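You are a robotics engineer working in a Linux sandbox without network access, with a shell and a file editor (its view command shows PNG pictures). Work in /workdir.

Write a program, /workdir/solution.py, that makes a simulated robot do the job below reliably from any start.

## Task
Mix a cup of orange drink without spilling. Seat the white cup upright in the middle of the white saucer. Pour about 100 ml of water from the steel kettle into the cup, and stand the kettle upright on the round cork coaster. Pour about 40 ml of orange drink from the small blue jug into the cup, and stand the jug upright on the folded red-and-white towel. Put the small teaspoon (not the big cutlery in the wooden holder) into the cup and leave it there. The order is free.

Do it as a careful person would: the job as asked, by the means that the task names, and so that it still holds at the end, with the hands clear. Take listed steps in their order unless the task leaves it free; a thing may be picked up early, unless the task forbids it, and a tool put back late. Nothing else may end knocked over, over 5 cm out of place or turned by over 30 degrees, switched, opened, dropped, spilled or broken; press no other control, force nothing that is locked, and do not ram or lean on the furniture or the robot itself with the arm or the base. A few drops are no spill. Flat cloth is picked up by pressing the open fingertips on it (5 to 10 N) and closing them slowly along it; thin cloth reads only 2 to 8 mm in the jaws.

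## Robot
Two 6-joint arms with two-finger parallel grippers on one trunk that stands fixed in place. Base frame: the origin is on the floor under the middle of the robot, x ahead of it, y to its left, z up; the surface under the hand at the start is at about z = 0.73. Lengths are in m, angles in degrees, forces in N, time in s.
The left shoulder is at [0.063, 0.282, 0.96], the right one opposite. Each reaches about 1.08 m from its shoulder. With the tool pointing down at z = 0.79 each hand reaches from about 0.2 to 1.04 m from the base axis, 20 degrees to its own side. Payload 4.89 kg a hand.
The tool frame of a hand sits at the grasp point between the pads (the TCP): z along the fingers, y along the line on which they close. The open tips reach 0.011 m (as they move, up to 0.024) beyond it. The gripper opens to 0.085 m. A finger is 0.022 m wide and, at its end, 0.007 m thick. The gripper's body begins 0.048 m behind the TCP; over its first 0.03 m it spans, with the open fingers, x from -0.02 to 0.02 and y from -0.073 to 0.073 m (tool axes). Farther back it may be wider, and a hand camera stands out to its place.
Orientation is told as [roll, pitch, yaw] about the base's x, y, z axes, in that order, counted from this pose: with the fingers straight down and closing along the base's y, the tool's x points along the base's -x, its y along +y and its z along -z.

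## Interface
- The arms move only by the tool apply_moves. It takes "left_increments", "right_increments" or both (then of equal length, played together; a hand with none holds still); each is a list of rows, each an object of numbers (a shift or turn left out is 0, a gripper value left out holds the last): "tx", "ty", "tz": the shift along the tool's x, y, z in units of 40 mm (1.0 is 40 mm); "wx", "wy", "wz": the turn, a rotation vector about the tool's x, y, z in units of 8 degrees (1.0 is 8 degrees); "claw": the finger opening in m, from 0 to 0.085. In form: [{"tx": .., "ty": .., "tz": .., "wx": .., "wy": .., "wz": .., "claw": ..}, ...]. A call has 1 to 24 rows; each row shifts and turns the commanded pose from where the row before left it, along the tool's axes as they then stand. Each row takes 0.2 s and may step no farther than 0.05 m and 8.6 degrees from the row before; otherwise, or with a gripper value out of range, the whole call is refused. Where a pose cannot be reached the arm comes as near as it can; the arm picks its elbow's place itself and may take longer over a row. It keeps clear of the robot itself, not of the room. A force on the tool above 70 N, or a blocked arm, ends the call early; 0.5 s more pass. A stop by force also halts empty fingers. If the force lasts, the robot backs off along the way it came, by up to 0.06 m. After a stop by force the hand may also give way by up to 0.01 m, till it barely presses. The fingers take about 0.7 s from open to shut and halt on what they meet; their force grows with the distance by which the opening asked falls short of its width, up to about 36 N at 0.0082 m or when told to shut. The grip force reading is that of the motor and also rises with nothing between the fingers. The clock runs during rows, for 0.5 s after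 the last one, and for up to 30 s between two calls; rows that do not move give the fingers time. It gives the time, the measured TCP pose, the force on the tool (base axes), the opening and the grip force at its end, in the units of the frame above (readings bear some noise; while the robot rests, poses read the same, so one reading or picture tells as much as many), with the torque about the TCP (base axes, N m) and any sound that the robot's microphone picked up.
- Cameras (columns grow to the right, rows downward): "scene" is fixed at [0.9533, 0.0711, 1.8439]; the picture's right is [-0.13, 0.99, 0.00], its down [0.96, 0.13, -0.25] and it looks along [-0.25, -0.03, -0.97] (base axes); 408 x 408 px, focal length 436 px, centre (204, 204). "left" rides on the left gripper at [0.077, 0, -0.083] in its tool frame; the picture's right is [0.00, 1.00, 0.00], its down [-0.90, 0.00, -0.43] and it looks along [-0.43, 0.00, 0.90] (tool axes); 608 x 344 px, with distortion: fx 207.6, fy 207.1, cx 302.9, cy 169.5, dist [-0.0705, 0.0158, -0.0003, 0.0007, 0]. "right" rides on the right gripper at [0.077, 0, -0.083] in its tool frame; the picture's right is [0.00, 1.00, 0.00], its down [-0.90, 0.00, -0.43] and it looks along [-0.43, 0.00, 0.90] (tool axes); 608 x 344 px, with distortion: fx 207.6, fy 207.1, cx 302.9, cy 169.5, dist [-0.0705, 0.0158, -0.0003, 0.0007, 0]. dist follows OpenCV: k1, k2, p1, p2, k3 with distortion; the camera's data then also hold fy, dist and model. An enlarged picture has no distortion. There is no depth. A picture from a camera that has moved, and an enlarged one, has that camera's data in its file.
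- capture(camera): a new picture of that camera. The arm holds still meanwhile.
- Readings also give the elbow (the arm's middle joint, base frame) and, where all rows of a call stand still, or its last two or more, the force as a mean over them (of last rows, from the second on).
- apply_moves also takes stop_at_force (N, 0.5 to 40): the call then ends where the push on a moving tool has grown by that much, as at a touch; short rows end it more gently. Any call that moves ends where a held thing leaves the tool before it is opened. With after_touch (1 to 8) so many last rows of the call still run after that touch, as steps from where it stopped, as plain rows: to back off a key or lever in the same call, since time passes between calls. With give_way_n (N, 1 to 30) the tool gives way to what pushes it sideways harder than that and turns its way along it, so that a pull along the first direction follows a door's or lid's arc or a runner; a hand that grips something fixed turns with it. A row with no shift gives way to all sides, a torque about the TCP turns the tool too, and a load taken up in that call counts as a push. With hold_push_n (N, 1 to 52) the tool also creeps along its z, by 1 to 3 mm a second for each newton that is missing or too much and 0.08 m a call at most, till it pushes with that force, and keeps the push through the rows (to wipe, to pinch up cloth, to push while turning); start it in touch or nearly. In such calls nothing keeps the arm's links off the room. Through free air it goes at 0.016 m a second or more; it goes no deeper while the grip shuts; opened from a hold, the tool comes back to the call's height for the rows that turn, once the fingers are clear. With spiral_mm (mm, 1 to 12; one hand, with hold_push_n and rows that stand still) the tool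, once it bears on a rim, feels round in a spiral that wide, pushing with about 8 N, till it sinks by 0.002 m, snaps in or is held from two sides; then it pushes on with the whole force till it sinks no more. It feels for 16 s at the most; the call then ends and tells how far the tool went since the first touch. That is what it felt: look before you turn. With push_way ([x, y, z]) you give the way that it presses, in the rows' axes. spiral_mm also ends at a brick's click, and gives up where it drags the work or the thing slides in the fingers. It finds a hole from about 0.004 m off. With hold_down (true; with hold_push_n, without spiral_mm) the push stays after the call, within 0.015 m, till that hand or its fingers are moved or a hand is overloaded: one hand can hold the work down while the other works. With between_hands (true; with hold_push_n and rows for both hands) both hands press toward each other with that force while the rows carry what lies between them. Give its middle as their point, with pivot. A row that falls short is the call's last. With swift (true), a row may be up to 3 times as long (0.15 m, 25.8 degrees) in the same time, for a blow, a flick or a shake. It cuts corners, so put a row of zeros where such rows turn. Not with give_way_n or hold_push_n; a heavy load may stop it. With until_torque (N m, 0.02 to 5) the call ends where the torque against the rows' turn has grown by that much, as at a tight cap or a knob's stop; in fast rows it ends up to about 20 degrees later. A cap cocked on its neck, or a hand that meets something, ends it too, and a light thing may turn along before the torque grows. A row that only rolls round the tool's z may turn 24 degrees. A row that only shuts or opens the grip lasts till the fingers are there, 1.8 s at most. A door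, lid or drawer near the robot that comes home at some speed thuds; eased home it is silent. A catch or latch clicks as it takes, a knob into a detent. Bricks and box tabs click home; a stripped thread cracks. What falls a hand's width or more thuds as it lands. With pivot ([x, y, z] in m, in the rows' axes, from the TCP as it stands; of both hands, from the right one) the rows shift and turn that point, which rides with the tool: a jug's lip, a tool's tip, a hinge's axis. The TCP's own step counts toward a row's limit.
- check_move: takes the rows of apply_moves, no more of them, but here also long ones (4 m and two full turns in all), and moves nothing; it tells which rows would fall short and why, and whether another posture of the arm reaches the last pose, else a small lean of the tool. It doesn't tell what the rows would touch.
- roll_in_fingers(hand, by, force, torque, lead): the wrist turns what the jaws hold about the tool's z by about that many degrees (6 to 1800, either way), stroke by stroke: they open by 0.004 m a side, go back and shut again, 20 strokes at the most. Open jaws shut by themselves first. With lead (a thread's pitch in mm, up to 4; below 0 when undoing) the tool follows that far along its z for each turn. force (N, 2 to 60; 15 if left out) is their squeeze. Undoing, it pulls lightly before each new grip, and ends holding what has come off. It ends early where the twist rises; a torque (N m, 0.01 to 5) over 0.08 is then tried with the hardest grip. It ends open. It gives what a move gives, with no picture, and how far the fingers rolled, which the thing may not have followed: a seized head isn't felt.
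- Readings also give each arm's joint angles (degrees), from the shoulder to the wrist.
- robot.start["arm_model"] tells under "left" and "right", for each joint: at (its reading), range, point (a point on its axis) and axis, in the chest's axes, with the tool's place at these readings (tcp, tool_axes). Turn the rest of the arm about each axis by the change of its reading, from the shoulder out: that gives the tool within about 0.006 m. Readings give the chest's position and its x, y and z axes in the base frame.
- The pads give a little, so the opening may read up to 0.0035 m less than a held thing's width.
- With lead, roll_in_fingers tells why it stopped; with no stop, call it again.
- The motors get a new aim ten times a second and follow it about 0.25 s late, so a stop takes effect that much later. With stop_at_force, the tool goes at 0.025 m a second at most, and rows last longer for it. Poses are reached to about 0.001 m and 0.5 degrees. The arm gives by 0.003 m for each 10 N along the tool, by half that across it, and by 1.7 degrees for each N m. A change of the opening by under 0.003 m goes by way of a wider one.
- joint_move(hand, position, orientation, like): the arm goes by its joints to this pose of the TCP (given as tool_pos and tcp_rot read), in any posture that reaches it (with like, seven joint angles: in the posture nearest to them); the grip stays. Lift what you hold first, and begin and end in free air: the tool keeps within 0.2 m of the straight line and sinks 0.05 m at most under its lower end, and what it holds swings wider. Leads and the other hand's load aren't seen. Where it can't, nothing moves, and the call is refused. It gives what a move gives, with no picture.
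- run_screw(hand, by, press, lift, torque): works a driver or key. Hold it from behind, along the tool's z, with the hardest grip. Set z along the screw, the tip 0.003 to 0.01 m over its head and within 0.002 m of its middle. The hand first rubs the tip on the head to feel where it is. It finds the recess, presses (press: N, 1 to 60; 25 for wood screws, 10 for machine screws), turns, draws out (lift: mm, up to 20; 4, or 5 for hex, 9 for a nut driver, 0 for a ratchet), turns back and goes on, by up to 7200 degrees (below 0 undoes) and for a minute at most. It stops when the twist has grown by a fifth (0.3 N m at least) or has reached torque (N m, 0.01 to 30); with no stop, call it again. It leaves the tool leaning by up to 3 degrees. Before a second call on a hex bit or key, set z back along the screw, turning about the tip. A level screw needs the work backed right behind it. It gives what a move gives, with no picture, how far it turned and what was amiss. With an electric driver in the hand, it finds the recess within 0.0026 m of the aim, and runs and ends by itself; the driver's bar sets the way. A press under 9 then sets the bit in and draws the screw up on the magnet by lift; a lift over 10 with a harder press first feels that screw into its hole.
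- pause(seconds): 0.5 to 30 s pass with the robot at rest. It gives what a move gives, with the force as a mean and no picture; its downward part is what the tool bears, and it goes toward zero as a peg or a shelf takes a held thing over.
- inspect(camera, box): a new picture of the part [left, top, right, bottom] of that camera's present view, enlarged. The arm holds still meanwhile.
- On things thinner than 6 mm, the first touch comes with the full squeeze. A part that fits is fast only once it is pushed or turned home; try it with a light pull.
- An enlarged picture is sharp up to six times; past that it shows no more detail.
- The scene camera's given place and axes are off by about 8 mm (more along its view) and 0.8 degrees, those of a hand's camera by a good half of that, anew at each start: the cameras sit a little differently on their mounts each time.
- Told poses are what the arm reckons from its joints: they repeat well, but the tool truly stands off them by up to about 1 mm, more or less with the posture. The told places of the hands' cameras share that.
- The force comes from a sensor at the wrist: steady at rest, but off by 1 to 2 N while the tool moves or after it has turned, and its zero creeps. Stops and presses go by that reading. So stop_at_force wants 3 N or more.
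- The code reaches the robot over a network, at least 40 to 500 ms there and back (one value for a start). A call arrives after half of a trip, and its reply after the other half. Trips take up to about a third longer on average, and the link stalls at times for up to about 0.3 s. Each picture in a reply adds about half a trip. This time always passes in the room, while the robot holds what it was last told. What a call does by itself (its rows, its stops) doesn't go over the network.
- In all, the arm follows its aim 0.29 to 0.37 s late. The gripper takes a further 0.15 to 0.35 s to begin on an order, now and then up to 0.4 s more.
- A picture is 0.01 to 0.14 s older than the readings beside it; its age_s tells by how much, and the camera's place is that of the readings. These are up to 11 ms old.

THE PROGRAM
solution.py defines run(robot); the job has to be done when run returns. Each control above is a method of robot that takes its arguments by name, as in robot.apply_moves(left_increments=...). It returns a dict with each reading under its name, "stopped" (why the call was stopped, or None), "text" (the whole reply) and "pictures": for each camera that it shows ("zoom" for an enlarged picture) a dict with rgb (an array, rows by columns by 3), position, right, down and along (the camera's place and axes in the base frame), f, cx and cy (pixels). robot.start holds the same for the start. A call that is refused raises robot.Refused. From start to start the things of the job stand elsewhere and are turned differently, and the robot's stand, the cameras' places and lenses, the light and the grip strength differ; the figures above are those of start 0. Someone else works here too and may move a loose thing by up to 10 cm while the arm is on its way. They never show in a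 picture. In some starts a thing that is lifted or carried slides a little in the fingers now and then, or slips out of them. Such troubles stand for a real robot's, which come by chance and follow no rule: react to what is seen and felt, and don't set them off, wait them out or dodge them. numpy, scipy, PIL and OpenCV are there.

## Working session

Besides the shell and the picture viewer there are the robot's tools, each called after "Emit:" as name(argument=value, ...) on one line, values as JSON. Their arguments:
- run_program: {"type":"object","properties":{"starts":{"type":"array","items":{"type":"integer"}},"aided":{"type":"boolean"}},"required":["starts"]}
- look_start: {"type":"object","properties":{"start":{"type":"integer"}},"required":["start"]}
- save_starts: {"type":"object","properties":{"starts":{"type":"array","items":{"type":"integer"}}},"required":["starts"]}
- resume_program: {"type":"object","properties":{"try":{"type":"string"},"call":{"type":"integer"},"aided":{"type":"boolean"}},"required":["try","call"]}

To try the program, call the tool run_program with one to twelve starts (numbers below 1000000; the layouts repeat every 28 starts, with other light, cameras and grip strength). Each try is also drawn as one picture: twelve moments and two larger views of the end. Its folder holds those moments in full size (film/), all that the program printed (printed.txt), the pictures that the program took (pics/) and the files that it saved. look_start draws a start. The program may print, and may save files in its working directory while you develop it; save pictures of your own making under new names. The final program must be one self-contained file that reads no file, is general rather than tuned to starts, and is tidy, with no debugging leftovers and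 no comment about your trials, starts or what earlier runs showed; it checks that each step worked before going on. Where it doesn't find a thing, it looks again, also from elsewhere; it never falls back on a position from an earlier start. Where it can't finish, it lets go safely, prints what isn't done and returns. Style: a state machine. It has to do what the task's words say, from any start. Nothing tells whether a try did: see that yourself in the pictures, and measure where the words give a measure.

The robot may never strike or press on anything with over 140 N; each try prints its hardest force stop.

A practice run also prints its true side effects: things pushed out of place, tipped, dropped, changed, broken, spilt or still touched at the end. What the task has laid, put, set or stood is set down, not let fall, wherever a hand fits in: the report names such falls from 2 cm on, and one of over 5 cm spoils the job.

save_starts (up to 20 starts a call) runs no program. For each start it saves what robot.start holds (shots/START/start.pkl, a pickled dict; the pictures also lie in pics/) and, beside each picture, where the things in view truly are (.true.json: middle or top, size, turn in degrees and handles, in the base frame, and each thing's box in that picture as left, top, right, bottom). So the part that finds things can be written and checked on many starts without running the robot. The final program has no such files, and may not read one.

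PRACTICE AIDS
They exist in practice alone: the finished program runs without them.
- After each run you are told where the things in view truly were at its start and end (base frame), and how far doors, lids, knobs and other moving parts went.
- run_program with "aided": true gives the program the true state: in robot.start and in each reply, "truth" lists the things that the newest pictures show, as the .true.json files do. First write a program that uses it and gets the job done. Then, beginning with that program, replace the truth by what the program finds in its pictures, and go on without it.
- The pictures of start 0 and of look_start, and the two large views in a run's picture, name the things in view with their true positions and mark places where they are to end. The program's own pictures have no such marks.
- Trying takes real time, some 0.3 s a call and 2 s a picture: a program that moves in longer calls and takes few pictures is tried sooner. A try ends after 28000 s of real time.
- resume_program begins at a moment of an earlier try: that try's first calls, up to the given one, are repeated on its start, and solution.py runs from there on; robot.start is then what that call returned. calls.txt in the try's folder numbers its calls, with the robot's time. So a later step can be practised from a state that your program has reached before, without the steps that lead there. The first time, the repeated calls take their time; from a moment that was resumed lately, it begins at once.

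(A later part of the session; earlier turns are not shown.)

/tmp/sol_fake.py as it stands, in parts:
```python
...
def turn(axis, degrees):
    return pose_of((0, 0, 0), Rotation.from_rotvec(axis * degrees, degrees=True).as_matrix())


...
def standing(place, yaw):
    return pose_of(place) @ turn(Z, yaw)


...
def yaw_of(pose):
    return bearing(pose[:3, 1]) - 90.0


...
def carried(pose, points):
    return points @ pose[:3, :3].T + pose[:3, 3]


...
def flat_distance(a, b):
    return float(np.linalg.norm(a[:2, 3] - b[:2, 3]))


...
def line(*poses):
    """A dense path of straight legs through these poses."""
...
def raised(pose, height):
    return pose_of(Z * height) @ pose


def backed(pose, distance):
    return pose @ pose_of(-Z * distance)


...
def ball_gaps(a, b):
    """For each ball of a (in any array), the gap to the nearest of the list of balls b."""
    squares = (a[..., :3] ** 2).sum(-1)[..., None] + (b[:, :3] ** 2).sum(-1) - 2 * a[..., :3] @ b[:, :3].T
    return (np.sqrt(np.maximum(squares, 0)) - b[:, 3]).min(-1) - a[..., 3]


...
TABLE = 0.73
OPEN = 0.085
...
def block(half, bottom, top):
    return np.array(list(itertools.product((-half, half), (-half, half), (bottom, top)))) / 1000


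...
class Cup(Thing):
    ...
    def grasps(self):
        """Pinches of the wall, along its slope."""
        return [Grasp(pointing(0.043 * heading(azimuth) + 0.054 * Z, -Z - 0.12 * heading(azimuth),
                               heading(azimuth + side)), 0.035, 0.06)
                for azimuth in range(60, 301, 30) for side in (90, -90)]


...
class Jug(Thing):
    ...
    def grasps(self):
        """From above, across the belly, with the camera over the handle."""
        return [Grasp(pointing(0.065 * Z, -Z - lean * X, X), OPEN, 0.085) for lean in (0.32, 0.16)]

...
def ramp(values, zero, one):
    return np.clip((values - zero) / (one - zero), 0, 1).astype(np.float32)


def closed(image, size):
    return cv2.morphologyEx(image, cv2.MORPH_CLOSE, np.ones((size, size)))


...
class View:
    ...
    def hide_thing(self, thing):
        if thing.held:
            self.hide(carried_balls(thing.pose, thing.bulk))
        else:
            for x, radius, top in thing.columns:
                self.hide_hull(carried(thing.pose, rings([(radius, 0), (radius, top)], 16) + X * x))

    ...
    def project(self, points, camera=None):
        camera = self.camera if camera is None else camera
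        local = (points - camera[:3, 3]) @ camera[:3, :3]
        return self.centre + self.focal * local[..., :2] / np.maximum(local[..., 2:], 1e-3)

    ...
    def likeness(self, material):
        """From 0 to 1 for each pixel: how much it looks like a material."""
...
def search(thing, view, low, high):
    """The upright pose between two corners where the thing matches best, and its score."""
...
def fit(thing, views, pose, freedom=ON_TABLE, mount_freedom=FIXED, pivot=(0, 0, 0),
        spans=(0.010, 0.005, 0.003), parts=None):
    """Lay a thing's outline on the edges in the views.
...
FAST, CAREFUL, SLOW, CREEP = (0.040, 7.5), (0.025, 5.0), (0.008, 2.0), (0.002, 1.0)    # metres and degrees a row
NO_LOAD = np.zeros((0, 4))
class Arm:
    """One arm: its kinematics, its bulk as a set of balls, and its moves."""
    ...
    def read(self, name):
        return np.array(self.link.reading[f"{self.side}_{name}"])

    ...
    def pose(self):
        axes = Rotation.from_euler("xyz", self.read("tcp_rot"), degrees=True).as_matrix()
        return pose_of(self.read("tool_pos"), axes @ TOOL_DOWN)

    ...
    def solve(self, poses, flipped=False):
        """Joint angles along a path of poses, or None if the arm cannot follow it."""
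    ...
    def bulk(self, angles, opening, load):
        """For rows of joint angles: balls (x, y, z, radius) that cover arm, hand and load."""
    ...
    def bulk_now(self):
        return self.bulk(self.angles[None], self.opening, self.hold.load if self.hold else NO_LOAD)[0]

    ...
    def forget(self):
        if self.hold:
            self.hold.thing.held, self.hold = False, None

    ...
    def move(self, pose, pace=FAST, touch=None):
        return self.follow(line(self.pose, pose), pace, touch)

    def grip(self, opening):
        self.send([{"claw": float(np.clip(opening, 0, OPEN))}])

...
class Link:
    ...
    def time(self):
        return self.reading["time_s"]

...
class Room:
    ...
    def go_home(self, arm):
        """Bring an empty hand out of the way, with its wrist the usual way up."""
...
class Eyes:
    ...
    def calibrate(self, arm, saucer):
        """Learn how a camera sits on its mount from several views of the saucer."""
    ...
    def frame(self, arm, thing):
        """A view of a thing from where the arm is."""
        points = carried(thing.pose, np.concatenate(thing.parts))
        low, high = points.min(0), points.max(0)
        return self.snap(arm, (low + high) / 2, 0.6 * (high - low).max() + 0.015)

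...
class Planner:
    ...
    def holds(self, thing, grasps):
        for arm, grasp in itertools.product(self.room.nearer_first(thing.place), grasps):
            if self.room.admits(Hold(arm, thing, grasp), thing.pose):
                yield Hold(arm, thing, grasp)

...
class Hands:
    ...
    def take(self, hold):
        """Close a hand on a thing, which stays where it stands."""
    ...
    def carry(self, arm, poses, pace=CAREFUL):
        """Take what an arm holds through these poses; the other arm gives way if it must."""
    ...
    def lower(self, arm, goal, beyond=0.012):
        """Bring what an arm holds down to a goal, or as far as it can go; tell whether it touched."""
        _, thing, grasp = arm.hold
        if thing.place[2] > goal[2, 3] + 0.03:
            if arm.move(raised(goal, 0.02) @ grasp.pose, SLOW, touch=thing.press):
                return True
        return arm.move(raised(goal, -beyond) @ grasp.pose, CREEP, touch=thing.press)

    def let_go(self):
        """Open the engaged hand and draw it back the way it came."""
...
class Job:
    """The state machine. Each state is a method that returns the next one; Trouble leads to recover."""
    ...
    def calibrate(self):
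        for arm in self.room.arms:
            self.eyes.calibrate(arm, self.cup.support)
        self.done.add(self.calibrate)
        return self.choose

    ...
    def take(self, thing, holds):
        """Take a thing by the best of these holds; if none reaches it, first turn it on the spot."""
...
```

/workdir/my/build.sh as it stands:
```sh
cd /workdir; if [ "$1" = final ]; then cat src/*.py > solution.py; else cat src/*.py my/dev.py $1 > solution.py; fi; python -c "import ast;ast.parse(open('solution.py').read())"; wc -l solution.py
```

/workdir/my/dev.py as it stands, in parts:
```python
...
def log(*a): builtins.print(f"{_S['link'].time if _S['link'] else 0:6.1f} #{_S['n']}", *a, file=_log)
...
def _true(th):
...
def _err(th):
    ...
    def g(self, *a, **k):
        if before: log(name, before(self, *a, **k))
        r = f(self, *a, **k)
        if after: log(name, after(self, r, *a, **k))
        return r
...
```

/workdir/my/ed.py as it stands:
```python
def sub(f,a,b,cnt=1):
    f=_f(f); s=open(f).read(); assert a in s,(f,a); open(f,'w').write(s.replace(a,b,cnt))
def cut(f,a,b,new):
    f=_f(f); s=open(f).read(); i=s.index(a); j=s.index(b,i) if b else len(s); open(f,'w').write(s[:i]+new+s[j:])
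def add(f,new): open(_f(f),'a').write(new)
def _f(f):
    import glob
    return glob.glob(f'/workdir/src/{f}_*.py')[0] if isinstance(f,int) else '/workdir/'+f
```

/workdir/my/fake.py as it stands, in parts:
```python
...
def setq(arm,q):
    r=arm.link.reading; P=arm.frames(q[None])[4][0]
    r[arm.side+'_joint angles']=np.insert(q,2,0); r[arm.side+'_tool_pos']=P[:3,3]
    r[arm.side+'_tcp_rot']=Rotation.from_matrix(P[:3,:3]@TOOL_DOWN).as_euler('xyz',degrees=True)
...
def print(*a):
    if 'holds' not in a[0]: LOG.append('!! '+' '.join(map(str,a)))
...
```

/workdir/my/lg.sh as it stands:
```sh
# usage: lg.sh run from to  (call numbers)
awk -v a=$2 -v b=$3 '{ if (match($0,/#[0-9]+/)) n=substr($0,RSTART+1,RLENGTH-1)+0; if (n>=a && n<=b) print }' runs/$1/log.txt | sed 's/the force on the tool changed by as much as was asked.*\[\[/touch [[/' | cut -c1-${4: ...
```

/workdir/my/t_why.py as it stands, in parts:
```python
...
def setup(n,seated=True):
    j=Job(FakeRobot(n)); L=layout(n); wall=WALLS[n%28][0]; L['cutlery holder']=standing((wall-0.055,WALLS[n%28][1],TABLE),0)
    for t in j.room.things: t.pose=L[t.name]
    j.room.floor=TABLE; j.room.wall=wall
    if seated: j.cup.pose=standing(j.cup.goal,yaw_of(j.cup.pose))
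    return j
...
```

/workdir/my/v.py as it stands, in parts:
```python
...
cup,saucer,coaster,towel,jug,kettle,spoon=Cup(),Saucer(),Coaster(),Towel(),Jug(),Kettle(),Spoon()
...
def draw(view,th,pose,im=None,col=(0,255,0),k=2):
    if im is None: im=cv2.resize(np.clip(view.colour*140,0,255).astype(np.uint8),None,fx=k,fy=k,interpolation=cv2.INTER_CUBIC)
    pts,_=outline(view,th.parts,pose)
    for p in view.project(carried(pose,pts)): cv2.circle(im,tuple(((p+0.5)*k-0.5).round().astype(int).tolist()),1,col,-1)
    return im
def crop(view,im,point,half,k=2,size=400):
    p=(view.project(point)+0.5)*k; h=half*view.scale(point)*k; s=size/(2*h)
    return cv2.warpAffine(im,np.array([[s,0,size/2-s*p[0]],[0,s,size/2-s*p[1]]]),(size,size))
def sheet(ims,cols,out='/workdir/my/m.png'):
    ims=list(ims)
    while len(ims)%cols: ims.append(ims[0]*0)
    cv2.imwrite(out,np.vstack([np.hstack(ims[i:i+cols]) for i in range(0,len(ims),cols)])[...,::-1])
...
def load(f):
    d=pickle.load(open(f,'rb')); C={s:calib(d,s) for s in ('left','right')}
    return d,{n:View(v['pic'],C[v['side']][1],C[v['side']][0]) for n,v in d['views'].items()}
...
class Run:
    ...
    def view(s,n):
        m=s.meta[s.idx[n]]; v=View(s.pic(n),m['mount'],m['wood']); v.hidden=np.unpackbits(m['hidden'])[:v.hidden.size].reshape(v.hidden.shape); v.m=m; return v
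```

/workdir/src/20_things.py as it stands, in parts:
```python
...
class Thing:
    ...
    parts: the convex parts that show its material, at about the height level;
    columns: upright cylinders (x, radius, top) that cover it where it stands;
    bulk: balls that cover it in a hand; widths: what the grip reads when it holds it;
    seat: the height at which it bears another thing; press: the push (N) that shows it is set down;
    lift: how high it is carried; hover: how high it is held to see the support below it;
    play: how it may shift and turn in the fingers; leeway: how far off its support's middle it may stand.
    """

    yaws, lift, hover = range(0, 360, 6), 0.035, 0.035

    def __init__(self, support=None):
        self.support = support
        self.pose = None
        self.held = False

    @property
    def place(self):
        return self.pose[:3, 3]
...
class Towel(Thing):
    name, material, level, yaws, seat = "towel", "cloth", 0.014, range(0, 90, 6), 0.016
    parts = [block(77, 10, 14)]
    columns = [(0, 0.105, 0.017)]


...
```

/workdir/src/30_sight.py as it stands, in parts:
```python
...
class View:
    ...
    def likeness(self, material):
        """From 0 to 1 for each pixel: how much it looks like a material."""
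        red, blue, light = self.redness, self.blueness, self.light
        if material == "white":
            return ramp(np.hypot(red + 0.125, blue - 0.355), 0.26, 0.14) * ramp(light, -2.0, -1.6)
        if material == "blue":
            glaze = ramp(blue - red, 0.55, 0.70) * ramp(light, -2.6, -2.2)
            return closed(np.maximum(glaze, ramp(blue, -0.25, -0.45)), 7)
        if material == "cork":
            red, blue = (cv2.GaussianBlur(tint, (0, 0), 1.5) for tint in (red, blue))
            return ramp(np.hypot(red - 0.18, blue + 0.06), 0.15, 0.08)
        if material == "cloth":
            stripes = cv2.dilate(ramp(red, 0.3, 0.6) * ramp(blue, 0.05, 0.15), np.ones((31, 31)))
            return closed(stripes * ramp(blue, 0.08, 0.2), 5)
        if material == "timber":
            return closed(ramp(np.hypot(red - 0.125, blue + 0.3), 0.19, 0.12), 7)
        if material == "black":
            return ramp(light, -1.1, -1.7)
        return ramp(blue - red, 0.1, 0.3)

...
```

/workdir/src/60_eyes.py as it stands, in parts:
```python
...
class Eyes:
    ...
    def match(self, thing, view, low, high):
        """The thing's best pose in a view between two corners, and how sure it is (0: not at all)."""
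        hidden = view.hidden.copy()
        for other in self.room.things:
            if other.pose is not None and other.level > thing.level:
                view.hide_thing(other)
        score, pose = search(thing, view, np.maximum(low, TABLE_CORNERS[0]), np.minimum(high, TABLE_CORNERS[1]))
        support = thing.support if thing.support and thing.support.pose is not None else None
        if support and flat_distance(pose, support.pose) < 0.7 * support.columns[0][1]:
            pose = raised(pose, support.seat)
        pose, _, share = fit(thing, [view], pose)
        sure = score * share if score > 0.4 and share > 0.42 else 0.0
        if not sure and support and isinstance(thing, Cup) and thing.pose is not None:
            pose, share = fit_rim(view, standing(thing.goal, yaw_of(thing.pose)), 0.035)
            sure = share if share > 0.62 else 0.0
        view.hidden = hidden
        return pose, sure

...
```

```bash
cd /workdir; python - <<'E'
import json,glob
for n in (0,15):
    tr={}
    for f in glob.glob(f'/workdir/shots/{n}/pics/*.true.json'):
        for t in json.load(open(f))['things']: tr[t['name']]=t
    for k,t in tr.items():
        if 'kettle' in k or n==0: print(n,{a:b for a,b in t.items() if a!='box'})
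E
cat > /tmp/a.py <<'E'
exec(open('/workdir/my/v.py').read())
ims=[]
for d,n in (('017_start15',292),('017_start15',295),('017_start0',198),('017_start0',185)):
    r=Run(d); v=r.view(n); P=v.m['true']['kettle']
    im=cv2.resize(np.clip(v.colour**0.55*190,0,255).astype(np.uint8),None,fx=2,fy=2,interpolation=cv2.INTER_CUBIC)
    for x in (0.06,0.08,0.10,0.12,0.134):
        p=(v.project(carried(P,np.array([[x,0,0.2]])))[0]+.5)*2; cv2.circle(im,tuple(p.astype(int).tolist()),2,(0,255,0),-1)
    ims.append(crop(v,im,carried(P,np.array([0.1,0,0.18])),0.09,size=550))
sheet(ims,2)
E
python /tmp/a.py
```

```text
0 {'name': 'cup', 'centre': [0.624, 0.223, 0.762], 'size': [0.122, 0.092, 0.064], 'yaw': -161.0, 'tilt': 0, 'foot_top_z': [0.73, 0.794]}
0 {'name': 'saucer', 'top': [0.855, 0.222, 0.735], 'size': [0.075, 0.075], 'yaw': -155.0}
0 {'name': 'electric kettle', 'centre': [0.956, -0.115, 0.831], 'size': [0.247, 0.174, 0.203], 'yaw': -12.0, 'tilt': 0, 'foot_top_z': [0.73, 0.933], 'handles': [[1.062, -0.137, 0.845]]}
0 {'name': 'coaster', 'centre': [0.726, -0.056, 0.733], 'size': [0.1, 0.1, 0.006], 'yaw': 135.0, 'tilt': 0, 'foot_top_z': [0.73, 0.736]}
0 {'name': 'milk jug', 'centre': [0.557, -0.002, 0.78], 'size': [0.115, 0.075, 0.1], 'yaw': 82.0, 'tilt': 0, 'foot_top_z': [0.73, 0.83], 'handles': [[0.564, 0.051, 0.794]]}
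0 {'name': 'folded tea towel', 'centre': [0.576, -0.248, 0.738], 'size': [0.158, 0.164, 0.017], 'yaw': 176.0, 'tilt': 0, 'foot_top_z': [0.729, 0.747]}
0 {'name': 'teaspoon', 'centre': [0.541, 0.371, 0.737], 'size': [0.14, 0.029, 0.014], 'yaw': 123.0, 'tilt': 0, 'foot_top_z': [0.73, 0.744], 'handles': [[0.552, 0.355, 0.737]]}
0 {'name': 'silver sachet', 'centre': [0.787, 0.398, 0.733], 'corners': [[0.845, 0.357, 0.732], [0.846, 0.437, 0.732], [0.729, 0.439, 0.733], [0.728, 0.359, 0.732]], 'top_z': 0.737}
0 {'name': 'kettle lid', 'centre': [0.921, -0.107, 0.924], 'handles': [[0.922, -0.107, 0.935]], 'moves': 'turns', 'axis': [0.21, 0.98, 0.0], 'pivot': [0.973, -0.118, 0.925], 'now': -0.0, 'shut_open': [0.0, 82.0]}
15 {'name': 'electric kettle', 'centre': [0.975, -0.108, 0.831], 'size': [0.247, 0.174, 0.203], 'yaw': -23.0, 'tilt': 0, 'foot_top_z': [0.73, 0.933], 'handles': [[1.075, -0.15, 0.845]]}
15 {'name': 'kettle lid', 'centre': [0.942, -0.095, 0.924], 'handles': [[0.943, -0.095, 0.935]], 'moves': 'turns', 'axis': [0.38, 0.92, 0.0], 'pivot': [0.991, -0.115, 0.925], 'now': -0.0, 'shut_open': [0.0, 82.0]}
```

View /workdir/my/m.png

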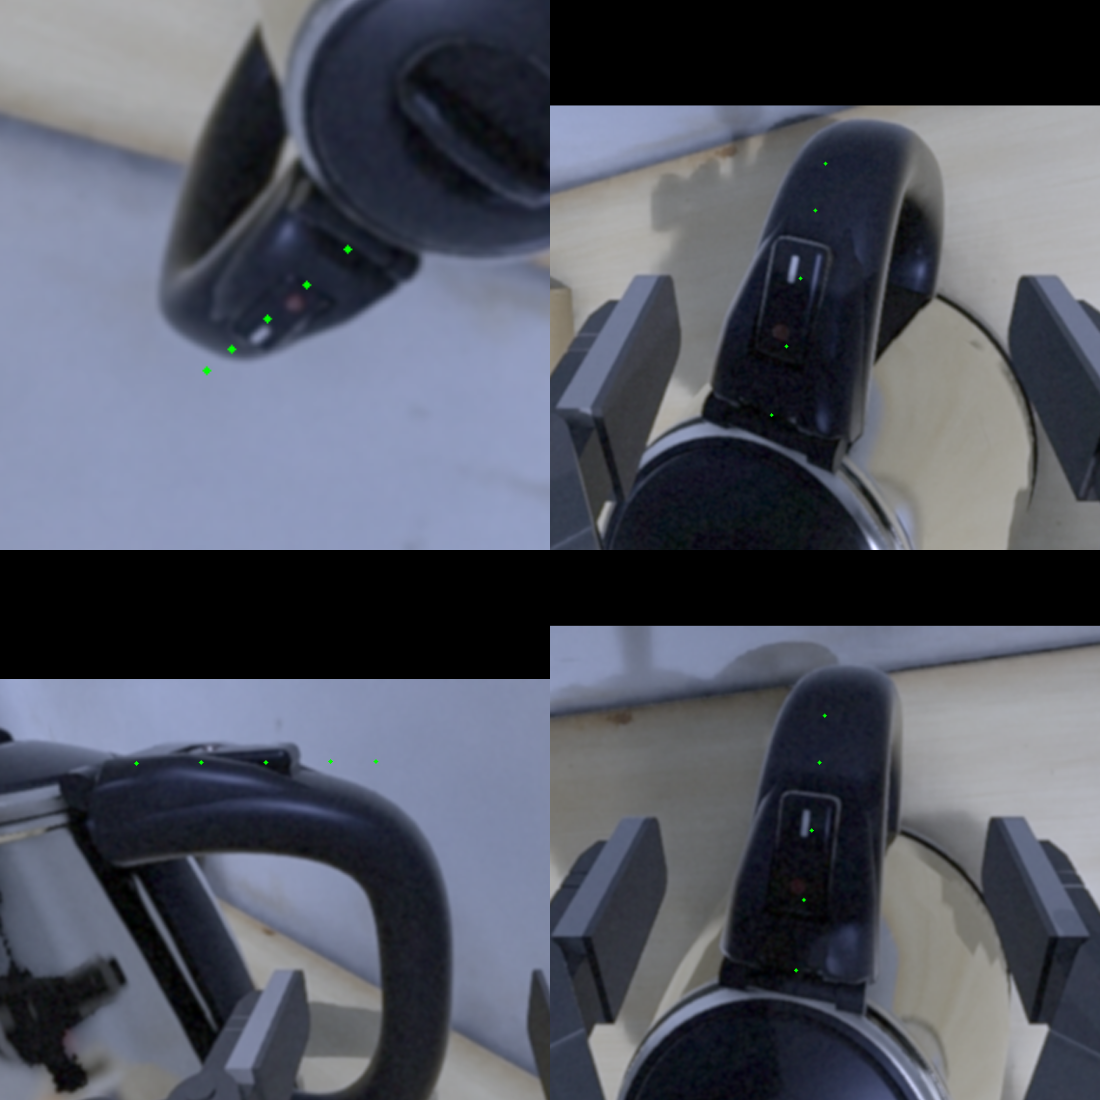

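```bash
cd /workdir; sed -n 104,120p runs/017_start1/calls.txt; bash my/lg.sh 017_start1 109 130 250; ls runs/017_start1/film; cat > /tmp/a.py <<'E'
import sys; sys.argv=['x']
exec(open('/workdir/my/t_why.py').read())
meta=pickle.load(open('/workdir/runs/017_start1/views.pkl','rb'))
m=[m for m in meta if m['n']==107][0]
j=setup(1)
for t in j.room.things: t.pose=m['poses'][t.name][0]
L,R=j.room.arms
setq(R,R.solve(m['tools']['right'][None])[0])
j.jug.pose=standing((0.467,-0.215,0.75),-168)
P=backed(j.jug.pose@m['grasps']['left'],0.085)
setq(L,L.solve(P[None])[0])
print(L.angles,R.angles,R.pose[:3,3],L.pose[:3,3],L.limits)
def follow(arm,path,*a,**k):
    q=arm.solve(path)
    for qq,p in list(zip(q,path))[::3]:
        b=arm.bulk(qq[None],OPEN,NO_LOAD)[0]; g=ball_gaps(b,R.bulk_now())
        print(qq,p[:3,3],g.min().round(3),g.argmin())
Arm.follow=follow
j.room.go_home(L)
E
python /tmp/a.py
```

```text
104 214.7 s apply_moves
105 214.8 s inspect
106 216.1 s apply_moves
107 216.2 s inspect
108 218.2 s apply_moves
109 221.7 s apply_moves
110 223.0 s apply_moves
111 226.2 s apply_moves
112 227.1 s apply_moves
113 228.0 s apply_moves
114 228.9 s apply_moves
115 229.7 s apply_moves
116 230.6 s apply_moves
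117 231.4 s apply_moves
 221.7 #109 STOP stopped in row 15 (left hand): touch [[1.4, -0.1, -2.7], [-0.3, -0.9, -0.8]]
 221.7 #109 lower touch True dz [-0.114  0.422  3.56 ] F[ 1.4 -0.1 -2.7] w0.07 jug [ 0.467 -0.215  0.75 ] y-168 t0.3 err[-8 -4  9] dy-0.8 true_t6.0
 227.1 #112 PRINT park_jug: the left arm did not get through: it fell short
 227.1 #112 recover ======== real 853
 228.0 #113 PRINT recover: the left arm did not get through: it fell short
 228.0 #113 recover ======== real 855
 228.9 #114 PRINT recover: the left arm did not get through: it fell short
 228.9 #114 recover ======== real 857
 229.7 #115 PRINT recover: the left arm did not get through: it fell short
 229.7 #115 recover ======== real 859
 230.6 #116 PRINT recover: the left arm did not get through: it fell short
 230.6 #116 recover ======== real 862
 231.4 #117 PRINT recover: the left arm did not get through: it fell short
 231.4 #117 give_up ======== real 864
 231.4 #117 PRINT Not done: stand the jug on the towel
 231.4 #117 PRINT Not done: pour the water
 231.4 #117 PRINT Not done: stand the kettle on the coaster
 231.4 #117 PRINT Not done: put the teaspoon into the cup
00_0s.png
01_12s.png
02_40s.png
03_53s.png
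04_67s.png
05_86s.png
06_101s.png
07_136s.png
08_163s.png
09_182s.png
10_218s.png
11_231s.png
[ 53.949  38.465  78.539 124.32  106.064  64.057] [ -0.357 -48.651 122.386  97.297  83.881 -13.958] [ 0.306 -0.262  1.17 ] [ 0.443 -0.22   0.897] [[-167.  167.]
 [ -92.  109.]
 [  14.  161.]
 [ -63.  270.]
 [-167.  167.]
 [-172.  172.]]
[ 53.949  38.465  78.539 124.32  106.064  64.057] [ 0.443 -0.22   0.897] 0.009 22
[ 44.588  32.482  81.106 120.147 104.402  53.649] [ 0.516 -0.133  0.94 ] 0.094 22
[ 35.226  26.498  83.673 115.974 102.74   43.242] [ 0.57  -0.039  0.98 ] 0.192 20
[ 25.864  20.515  86.24  111.8   101.078  32.835] [0.602 0.06  1.017] 0.28 21
[ 16.502  14.532  88.807 107.627  99.417  22.427] [0.614 0.157 1.05 ] 0.36 21
[  7.141   8.548  91.373 103.454  97.755  12.02 ] [0.607 0.249 1.08 ] 0.432 21
[-2.221  2.565 93.94  99.28  96.093  1.613] [0.584 0.332 1.105] 0.44 0
[-11.583  -3.418  96.507  95.107  94.431  -8.795] [0.548 0.402 1.125] 0.443 6
[-20.945  -9.402  99.074  90.933  92.77  -19.202] [0.503 0.459 1.142] 0.431 6
[-30.307 -15.385 101.641  86.76   91.108 -29.61 ] [0.454 0.5   1.154] 0.41 6
```

```bash
cd /workdir; python - <<'E'
import cv2,glob,numpy as np
f=sorted(glob.glob('runs/017_start1/film/*'))
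ims=[cv2.imread(x) for x in f[-2:]]
print([i.shape for i in ims])
cv2.imwrite('my/m.png',np.hstack(ims))
E
```

```text
[(400, 640, 3), (400, 640, 3)]
```

View /workdir/my/m.png

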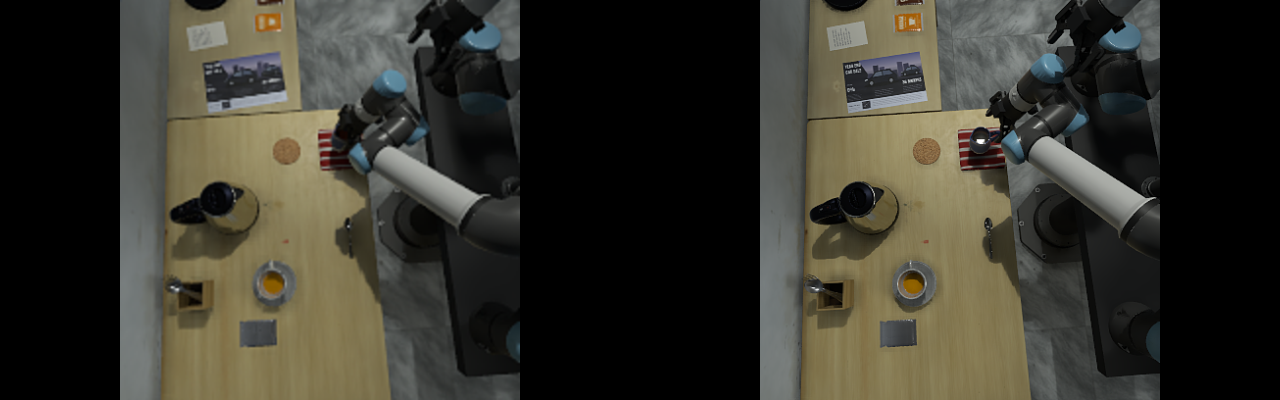

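```bash
cd /workdir; grep -H "spot.*towel" runs/017_start*/log.txt | cut -c10-140
```

```text
start0/log.txt: 315.2 #122 spot True 0.67 0.57 towel [ 0.577 -0.252  0.73 ] y86 t0.0 err[ 1 -4  0]
start0/log.txt: 340.2 #132 spot True 0.62 0.42 towel [ 0.579 -0.251  0.73 ] y86 t0.0 err[ 3 -3  0]
start0/log.txt: 800.3 #306 spot True 0.63 0.42 towel [ 0.58  -0.251  0.73 ] y86 t0.0 err[ 4 -3  0]
start1/log.txt: 214.7 #105 spot True 0.48 0.48 towel [ 0.464 -0.213  0.73 ] y-1 t0.0 err[-2 -6  0]
start10/log.txt: 723.8 #193 spot False 0.02 0.0 towel [ 0.47  -0.322  0.73 ] y82 t0.0 err[ 4 -1  0]
start10/log.txt: 745.0 #201 spot False 0.57 0.41 towel [ 0.47  -0.322  0.73 ] y82 t0.0 err[ 4 -1  0]
start10/log.txt: 852.4 #231 spot False 0.02 0.0 towel [ 0.47  -0.322  0.73 ] y82 t0.0 err[ 4 -1  0]
start10/log.txt: 873.1 #239 spot False 0.57 0.4 towel [ 0.47  -0.322  0.73 ] y82 t0.0 err[ 4 -1  0]
start10/log.txt: 972.8 #269 spot False 0.02 0.0 towel [ 0.468 -0.321  0.73 ] y82 t0.0 err[2 0 0]
start10/log.txt: 993.7 #277 spot True 0.56 0.43 towel [ 0.462 -0.32   0.73 ] y82 t0.0 err[-4  1  0]
start10/log.txt:1011.6 #285 spot False 0.38 0.37 towel [ 0.465 -0.321  0.73 ] y82 t0.0 err[-1  0  0]
start10/log.txt:1457.7 #407 spot False 0.39 0.37 towel [ 0.465 -0.321  0.73 ] y82 t0.0 err[-1  0  0]
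start12/log.txt: 275.6 #118 spot True 0.66 0.52 towel [ 0.498 -0.326  0.73 ] y63 t0.0 err[-5  2  0]
start12/log.txt: 298.6 #128 spot False 0.51 0.36 towel [ 0.5   -0.331  0.73 ] y64 t0.0 err[-3 -3  0]
start12/log.txt:1269.2 #393 spot False 0.51 0.35 towel [ 0.5   -0.331  0.73 ] y64 t0.0 err[-3 -3  0]
start15/log.txt: 288.3 #124 spot False 0.44 0.28 towel [ 0.513 -0.312  0.73 ] y25 t0.0 err[-3 -1  0]
start15/log.txt: 399.6 #155 spot False 0.25 0.24 towel [ 0.513 -0.309  0.73 ] y25 t0.0 err[-3  2  0]
start15/log.txt: 422.0 #163 spot False 0.41 0.34 towel [ 0.513 -0.309  0.73 ] y25 t0.0 err[-3  2  0]
start15/log.txt: 533.6 #194 spot False 0.25 0.58 towel [ 0.514 -0.31   0.73 ] y25 t0.0 err[-2  1  0]
start15/log.txt: 555.7 #202 spot False 0.43 0.33 towel [ 0.514 -0.31   0.73 ] y25 t0.0 err[-2  1  0]
start15/log.txt: 663.5 #233 spot False 0.24 0.53 towel [ 0.514 -0.313  0.73 ] y25 t0.0 err[-2 -2  0]
start15/log.txt: 685.9 #241 spot False 0.42 0.31 towel [ 0.514 -0.313  0.73 ] y25 t0.0 err[-2 -2  0]
start15/log.txt: 791.2 #272 spot False 0.22 0.29 towel [ 0.514 -0.313  0.73 ] y25 t0.0 err[-2 -2  0]
start15/log.txt: 815.3 #280 spot True 0.72 0.59 towel [ 0.517 -0.32   0.73 ] y25 t0.0 err[ 1 -9  0]
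start15/log.txt: 840.2 #290 spot True 0.52 0.42 towel [ 0.514 -0.315  0.73 ] y25 t0.0 err[-2 -4  0]
start2/log.txt: 372.3 #125 spot False 0.76 0.42 towel [ 0.503 -0.213  0.73 ] y75 t0.0 err[1 3 0]
start2/log.txt: 494.6 #156 spot False 0.23 0.12 towel [ 0.501 -0.213  0.73 ] y75 t0.0 err[-1  3  0]
start2/log.txt: 518.5 #164 spot True 0.53 0.57 towel [ 0.501 -0.217  0.73 ] y74 t0.0 err[-1 -1  0]
start2/log.txt: 543.6 #174 spot True 0.63 0.45 towel [ 0.499 -0.218  0.73 ] y75 t0.0 err[-3 -2  0]
start2/log.txt: 861.9 #311 spot True 0.64 0.45 towel [ 0.499 -0.217  0.73 ] y75 t0.0 err[-3 -1  0]
start5/log.txt: 276.1 #129 spot True 0.5 0.53 towel [ 0.571 -0.337  0.73 ] y71 t0.0 err[-4  3  0]
start5/log.txt: 297.6 #139 spot True 0.62 0.42 towel [ 0.574 -0.341  0.73 ] y71 t0.0 err[-1 -1  0]
start6/log.txt: 341.4 #122 spot True 0.6 0.48 towel [ 0.43  -0.225  0.73 ] y23 t0.0 err[-2 -1  0]
start6/log.txt: 364.2 #132 spot True 0.55 0.47 towel [ 0.43 -0.22  0.73] y24 t0.0 err[-2  4  0]
start6/log.txt: 587.9 #253 spot True 0.55 0.47 towel [ 0.429 -0.22   0.73 ] y24 t0.0 err[-3  4  0]
```

```bash
cd /workdir; cat > /tmp/a.py <<'E'
exec(open('/workdir/my/v.py').read())
ims=[]
for d,n in (('017_start10',201),('017_start15',124),('017_start15',163),('017_start2',125),('017_start10',285),('017_start12',128)):
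    r=Run(d); v=r.view(n); P=v.m['true']['towel']; P[2,3]=TABLE
    im=draw(v,towel,P)
    im[cv2.resize(v.hidden,None,fx=2,fy=2)>0]//=2
    L=cv2.resize((v.likeness('cloth')*255).astype(np.uint8),None,fx=2,fy=2); L=np.dstack([L]*3)
    ims+= [crop(v,im,P[:3,3],0.16,size=320),crop(v,L,P[:3,3],0.16,size=320)]
sheet(ims,4)
E
python /tmp/a.py
```

```text
(no output)
```

View /workdir/my/m.png

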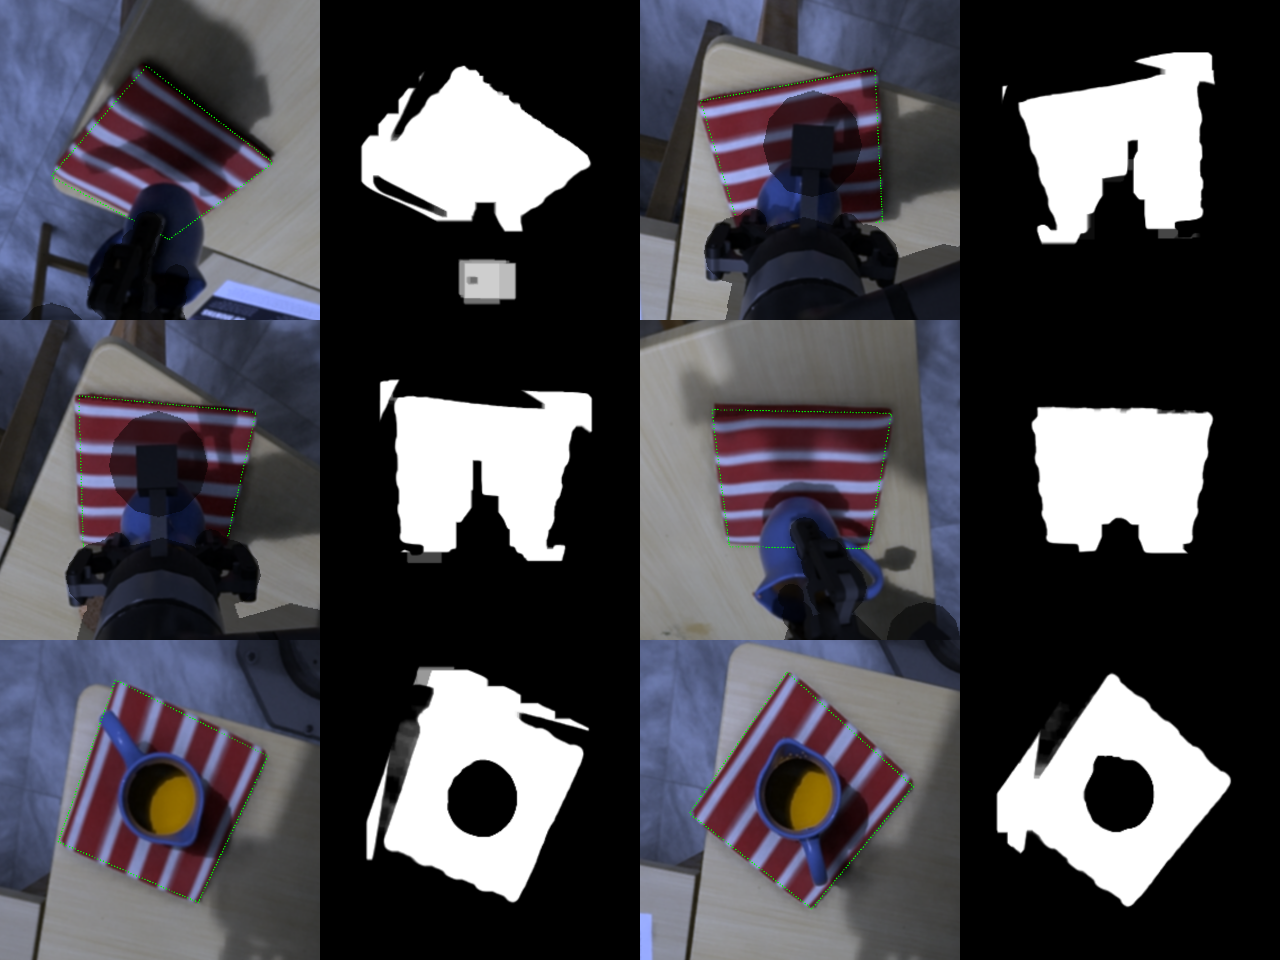

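```bash
cd /workdir; cat > /tmp/e.py <<'E'
exec(open('/workdir/my/ed.py').read())
cut(30,'            stripes = cv2.dilate(','        if material == "timber"','            return closed(ramp(red, 0.3, 0.6) * ramp(blue, 0.05, 0.15), 31)\n')
E
python /tmp/e.py; cat > my/t_towel.py <<'E'
exec(open('/workdir/my/v.py').read())
import re
C=np.array([(0.33, -0.48), (1.12, 0.58)])
for d in sys.argv[1:]:
    r=Run(d); ns=[int(m[1]) for m in re.finditer(r'#(\d+) spot .*towel',open(r.d+'/log.txt').read())][:5]; out=[]
    for n in [m['n'] for m in r.meta[:4]]+ns:
        v=r.view(n); P=v.m['true']['towel']; 
        if P is None: continue
        P[2,3]=TABLE
        jug.pose,jug.held=v.m['poses']['jug']
        if jug.pose is not None: v.hide_thing(jug)
        s,p=search(towel,v,*((P[:2,3]-0.13,P[:2,3]+0.13) if n in ns else C)); p2,_,sh=fit(towel,[v],p)
        out.append(f"{n}:{s:.2f}/{sh:.2f}/{flat_distance(p,P)*1000:.0f}/{flat_distance(p2,P)*1000:.0f}")
    print(d,' '.join(out))
E
python my/t_towel.py $(ls runs | grep 017_)
```

```text
017_start0 3:0.59/0.36/8/7 5:0.02/0.00/658/658 8:0.84/0.44/7/1 10:0.02/0.00/86/86 122:0.63/0.56/2/4 132:0.63/0.46/1/4 306:0.63/0.45/2/4
017_start1 3:0.77/0.42/6/10 5:0.02/0.00/788/788 8:0.84/0.48/1/1 10:0.02/0.00/232/232 105:0.47/0.55/5/2
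017_start10 3:0.43/0.68/8/6 5:0.02/0.00/510/510 8:0.85/0.48/10/10 10:0.02/0.00/251/251 193:0.02/0.00/63/63 201:0.69/0.41/4/5 231:0.02/0.00/61/61 239:0.69/0.41/4/2 269:0.02/0.00/72/72
017_start12 3:0.41/0.57/16/8 5:0.02/0.00/802/802 8:0.92/0.43/9/10 10:0.02/0.00/207/207 118:0.66/0.50/5/6 128:0.63/0.46/2/3 393:0.63/0.47/1/3
017_start15 3:0.50/0.50/8/2 5:0.02/0.00/396/396 8:0.94/0.54/7/8 10:0.02/0.00/133/133 124:0.45/0.63/3/1 155:0.25/0.56/7/4 163:0.47/0.61/2/3 194:0.25/0.61/7/4 202:0.49/0.57/3/3
017_start2 3:0.84/0.49/4/4 5:0.02/0.00/572/572 8:0.87/0.50/1/2 10:0.02/0.00/201/201 125:0.73/0.64/2/3 156:0.23/0.79/4/3 164:0.52/0.66/3/2 174:0.62/0.44/3/3 311:0.62/0.41/3/3
017_start22 3:0.44/0.50/23/2 5:0.02/0.00/763/763 8:0.92/0.45/8/11 10:0.02/0.00/148/148
017_start4 3:0.52/0.73/5/8 5:0.02/0.00/645/645 8:0.90/0.48/10/13 10:0.02/0.00/120/120
017_start5 3:0.32/0.81/19/19 5:0.02/0.00/700/700 8:0.89/0.40/0/3 10:0.02/0.00/343/343 129:0.48/0.54/5/5 139:0.62/0.48/3/3
017_start6 3:0.62/0.35/1/2 5:0.02/0.00/398/398 8:0.86/0.45/4/4 10:0.02/0.00/259/259 122:0.63/0.53/3/3 132:0.62/0.49/4/4 253:0.63/0.50/4/4
```

```bash
cd /workdir; cat > /tmp/e.py <<'E'
exec(open('/workdir/my/ed.py').read())
sub(20,"    yaws, lift, hover = range(0, 360, 6), 0.035, 0.035\n","    yaws, lift, hover, least_score, least_share = range(0, 360, 6), 0.035, 0.035, 0.4, 0.42\n")
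sub(20,"    parts = [block(77, 10, 14)]\n","    least_score, least_share = 0.3, 0.2\n    parts = [block(77, 10, 14)]\n")
sub(60,"if score > 0.4 and share > 0.42 else 0.0","if score > thing.least_score and share > thing.least_share else 0.0")
E
python /tmp/e.py
cat > my/x_own.py <<'E'

def run(robot):
    _S['t0'] = _time.time()
    for t in robot.start.get('truth') or []: _S['truth'][t['name']] = t
    j = Job(robot); _S['link'] = j.link
    try:
        for t in j.room.things:
            P = _true(t)
            if P is not None: t.pose = standing((*P[:2, 3], TABLE), yaw_of(P))
        j.room.floor = TABLE; j.room.wall = 1.04
        for th in (j.cup, j.jug):
            hold = next(j.planner.holds(th, th.grasps())); arm = hold.arm
            if np.allclose(j.eyes.mount_errors[arm.side], np.eye(4)): j.eyes.calibrate(arm, j.cup.support)
            j.hands.take(hold); O = th.pose
            def shot(what): j.eyes.frame(arm, th); log('OWN', what, arm.opening, arm.read('ft_force'), _err(th))
            shot('closed')
            j.hands.carry(arm, line(O, raised(O, 0.035)), SLOW); shot('lifted')
            if arm.hold and th is j.jug:
                j.hands.carry(arm, line(th.pose, raised(O, 0.06) @ turn(Y, -40)), SLOW); shot('tilted')
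                j.hands.carry(arm, line(th.pose, raised(O, 0.035)), SLOW); shot('back')
            j.hands.lower(arm, O); T = arm.pose; g = arm.hold
            for s in (0.008, 0.016, 0.028):
                arm.forget(); arm.grip(hold.grasp.opening); arm.move(raised(T, s), SLOW); arm.grip(0); th.pose = raised(O, s); shot(f'slid{s}')
            th.pose = O; j.hands.let_go()
    except Exception:
        log(traceback.format_exc())
    finally:
        pickle.dump(_S['views'], open('views.pkl', 'wb'))
E
bash my/build.sh my/x_own.py
```

```text
1784 solution.py
```

Emit:
run_program(starts=[4,10,15,22], aided=true)

```text
start 4: the program ran to its end; ended at 114 s after 61 calls; force stops 0; side effects: none; picture: runs/018_start4/film.png
truly, at the start (base frame, m): cup middle [0.612, 0.289, 0.762], turned -175.0 degrees; saucer top [0.788, 0.178, 0.735], turned 113.0 degrees; electric kettle middle [0.975, -0.144, 0.831], turned 91.0 degrees; coaster middle [0.752, -0.157, 0.733], turned 83.0 degrees; milk jug middle [0.474, -0.006, 0.78], turned -152.0 degrees; folded tea towel middle [0.545, -0.305, 0.738], turned -127.0 degrees; teaspoon middle [0.456, 0.354, 0.737], turned 61.0 degrees; silver sachet middle [0.787, 0.348, 0.733]; saucer middle [0.788, 0.178, 0.741], turned 113.0 degrees
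truly, at the end (base frame, m): cup middle [0.613, 0.29, 0.762], turned -174.0 degrees; saucer top [0.788, 0.178, 0.735], turned 113.0 degrees; electric kettle middle [0.975, -0.144, 0.831], turned 91.0 degrees; coaster middle [0.752, -0.157, 0.733], turned 83.0 degrees; milk jug middle [0.474, -0.006, 0.78], turned -152.0 degrees; folded tea towel middle [0.545, -0.305, 0.738], turned -127.0 degrees; teaspoon middle [0.456, 0.354, 0.737], turned 61.0 degrees; saucer middle [0.788, 0.178, 0.741], turned 113.0 degrees
truly, parts that move: kettle switch turns from 0 (shut) to 14 (open) degrees: -0 at the start, -0 to -0 on the way, -0 at the end; kettle lid turns from 0 (shut) to 82 (open) degrees: -0 at the start, -0 to -0 on the way, -0 at the end

start 10: the program ran to its end; ended at 133 s after 71 calls; force stops 0; side effects: none; picture: runs/018_start10/film.png
truly, at the start (base frame, m): cup middle [0.669, 0.336, 0.762], turned -102.0 degrees; saucer top [0.801, 0.036, 0.735], turned -134.0 degrees; electric kettle middle [1.016, -0.109, 0.831], turned 89.0 degrees; coaster middle [0.736, -0.179, 0.733], turned 70.0 degrees; milk jug middle [0.604, -0.028, 0.78], turned -131.0 degrees; folded tea towel middle [0.466, -0.321, 0.738], turned 80.0 degrees; teaspoon middle [0.649, 0.158, 0.737], turned 73.0 degrees; silver sachet middle [0.787, 0.348, 0.733]
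truly, at the end (base frame, m): cup middle [0.668, 0.337, 0.762], turned -100.0 degrees; saucer top [0.801, 0.036, 0.735], turned -134.0 degrees; electric kettle middle [1.016, -0.109, 0.831], turned 89.0 degrees; coaster middle [0.736, -0.179, 0.733], turned 70.0 degrees; milk jug middle [0.605, -0.027, 0.78], turned -131.0 degrees; folded tea towel middle [0.466, -0.321, 0.738], turned 80.0 degrees; teaspoon middle [0.649, 0.158, 0.737], turned 73.0 degrees; saucer middle [0.801, 0.036, 0.741], turned -134.0 degrees; kettle switch middle [1.017, -0.052, 0.929], turned to -0.0 degrees (shut 0.0, open 14.0); kettle lid middle [1.015, -0.144, 0.924], turned to -0.0 degrees (shut 0.0, open 82.0)
truly, parts that move: kettle switch turns from 0 (shut) to 14 (open) degrees: -0 at the start, -0 to -0 on the way, -0 at the end; kettle lid turns from 0 (shut) to 82 (open) degrees: -0 at the start, -0 to -0 on the way, -0 at the end

start 15: the program ran to its end; ended at 119 s after 62 calls; force stops 0; side effects: none; picture: runs/018_start15/film.png
truly, at the start (base frame, m): cup middle [0.603, 0.215, 0.762], turned -90.0 degrees; saucer top [0.765, 0.204, 0.735], turned -110.0 degrees; electric kettle middle [0.975, -0.108, 0.831], turned -23.0 degrees; coaster middle [0.691, -0.268, 0.733], turned -89.0 degrees; milk jug middle [0.593, 0.032, 0.78], turned -72.0 degrees; folded tea towel middle [0.516, -0.311, 0.738], turned -155.0 degrees; teaspoon middle [0.459, 0.275, 0.737], turned 90.0 degrees; saucer middle [0.765, 0.204, 0.741], turned -110.0 degrees; silver sachet middle [0.837, 0.348, 0.733]; kettle lid middle [0.942, -0.095, 0.924], turned to -0.0 degrees (shut 0.0, open 82.0)
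truly, at the end (base frame, m): cup middle [0.601, 0.216, 0.762], turned -88.0 degrees; saucer top [0.765, 0.204, 0.735], turned -110.0 degrees; electric kettle middle [0.975, -0.108, 0.831], turned -23.0 degrees; coaster middle [0.691, -0.268, 0.733], turned -89.0 degrees; milk jug middle [0.594, 0.033, 0.78], turned -72.0 degrees; folded tea towel middle [0.516, -0.311, 0.738], turned -155.0 degrees; teaspoon middle [0.459, 0.275, 0.737], turned 90.0 degrees; saucer middle [0.765, 0.204, 0.741], turned -110.0 degrees; kettle lid middle [0.942, -0.095, 0.924], turned to -0.0 degrees (shut 0.0, open 82.0); silver sachet middle [0.837, 0.348, 0.733]
truly, parts that move: kettle lid turns from 0 (shut) to 82 (open) degrees: -0 at the start, -0 to -0 on the way, -0 at the end; kettle switch turns from 0 (shut) to 14 (open) degrees: -0 at the start, -0 to -0 on the way, -0 at the end

start 22: the program ran to its end; ended at 122 s after 70 calls; force stops 0; side effects: milk jug tipped; spilled 115 ml or g; something was spilt; picture: runs/018_start22/film.png
truly, at the start (base frame, m): cup middle [0.571, 0.101, 0.762], turned 147.0 degrees; saucer top [0.761, 0.147, 0.735], turned -19.0 degrees; electric kettle middle [0.898, -0.18, 0.831], turned -95.0 degrees; coaster middle [0.694, -0.117, 0.733], turned -126.0 degrees; milk jug middle [0.38, -0.016, 0.78], turned -33.0 degrees; folded tea towel middle [0.501, -0.313, 0.738], turned 52.0 degrees; teaspoon middle [0.472, 0.237, 0.737], turned -11.0 degrees; kettle switch middle [0.893, -0.237, 0.929], turned to -0.0 degrees (shut 0.0, open 14.0); kettle lid middle [0.901, -0.146, 0.924], turned to -0.0 degrees (shut 0.0, open 82.0); silver sachet middle [0.737, 0.298, 0.733]; saucer middle [0.761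, 0.147, 0.741], turned -19.0 degrees; car leaflet middle [0.759, -0.602, 0.729], its own corners [[0.896, -0.483, 0.729], [0.601, -0.512, 0.729], [0.622, -0.721, 0.729], [0.917, -0.692, 0.73]], 100% lying open
truly, at the end (base frame, m): cup middle [0.573, 0.102, 0.762], turned 151.0 degrees; saucer top [0.761, 0.147, 0.735], turned -19.0 degrees; electric kettle middle [0.898, -0.18, 0.831], turned -95.0 degrees; coaster middle [0.694, -0.117, 0.733], turned -126.0 degrees; milk jug middle [0.613, -0.191, 0.03], turned -99.0 degrees; folded tea towel middle [0.501, -0.313, 0.738], turned 52.0 degrees; teaspoon middle [0.472, 0.237, 0.737], turned -11.0 degrees
truly, parts that move: kettle switch turns from 0 (shut) to 14 (open) degrees: -0 at the start, -0 to -0 on the way, -0 at the end; kettle lid turns from 0 (shut) to 82 (open) degrees: -0 at the start, -0 to -0 on the way, -0 at the end
```

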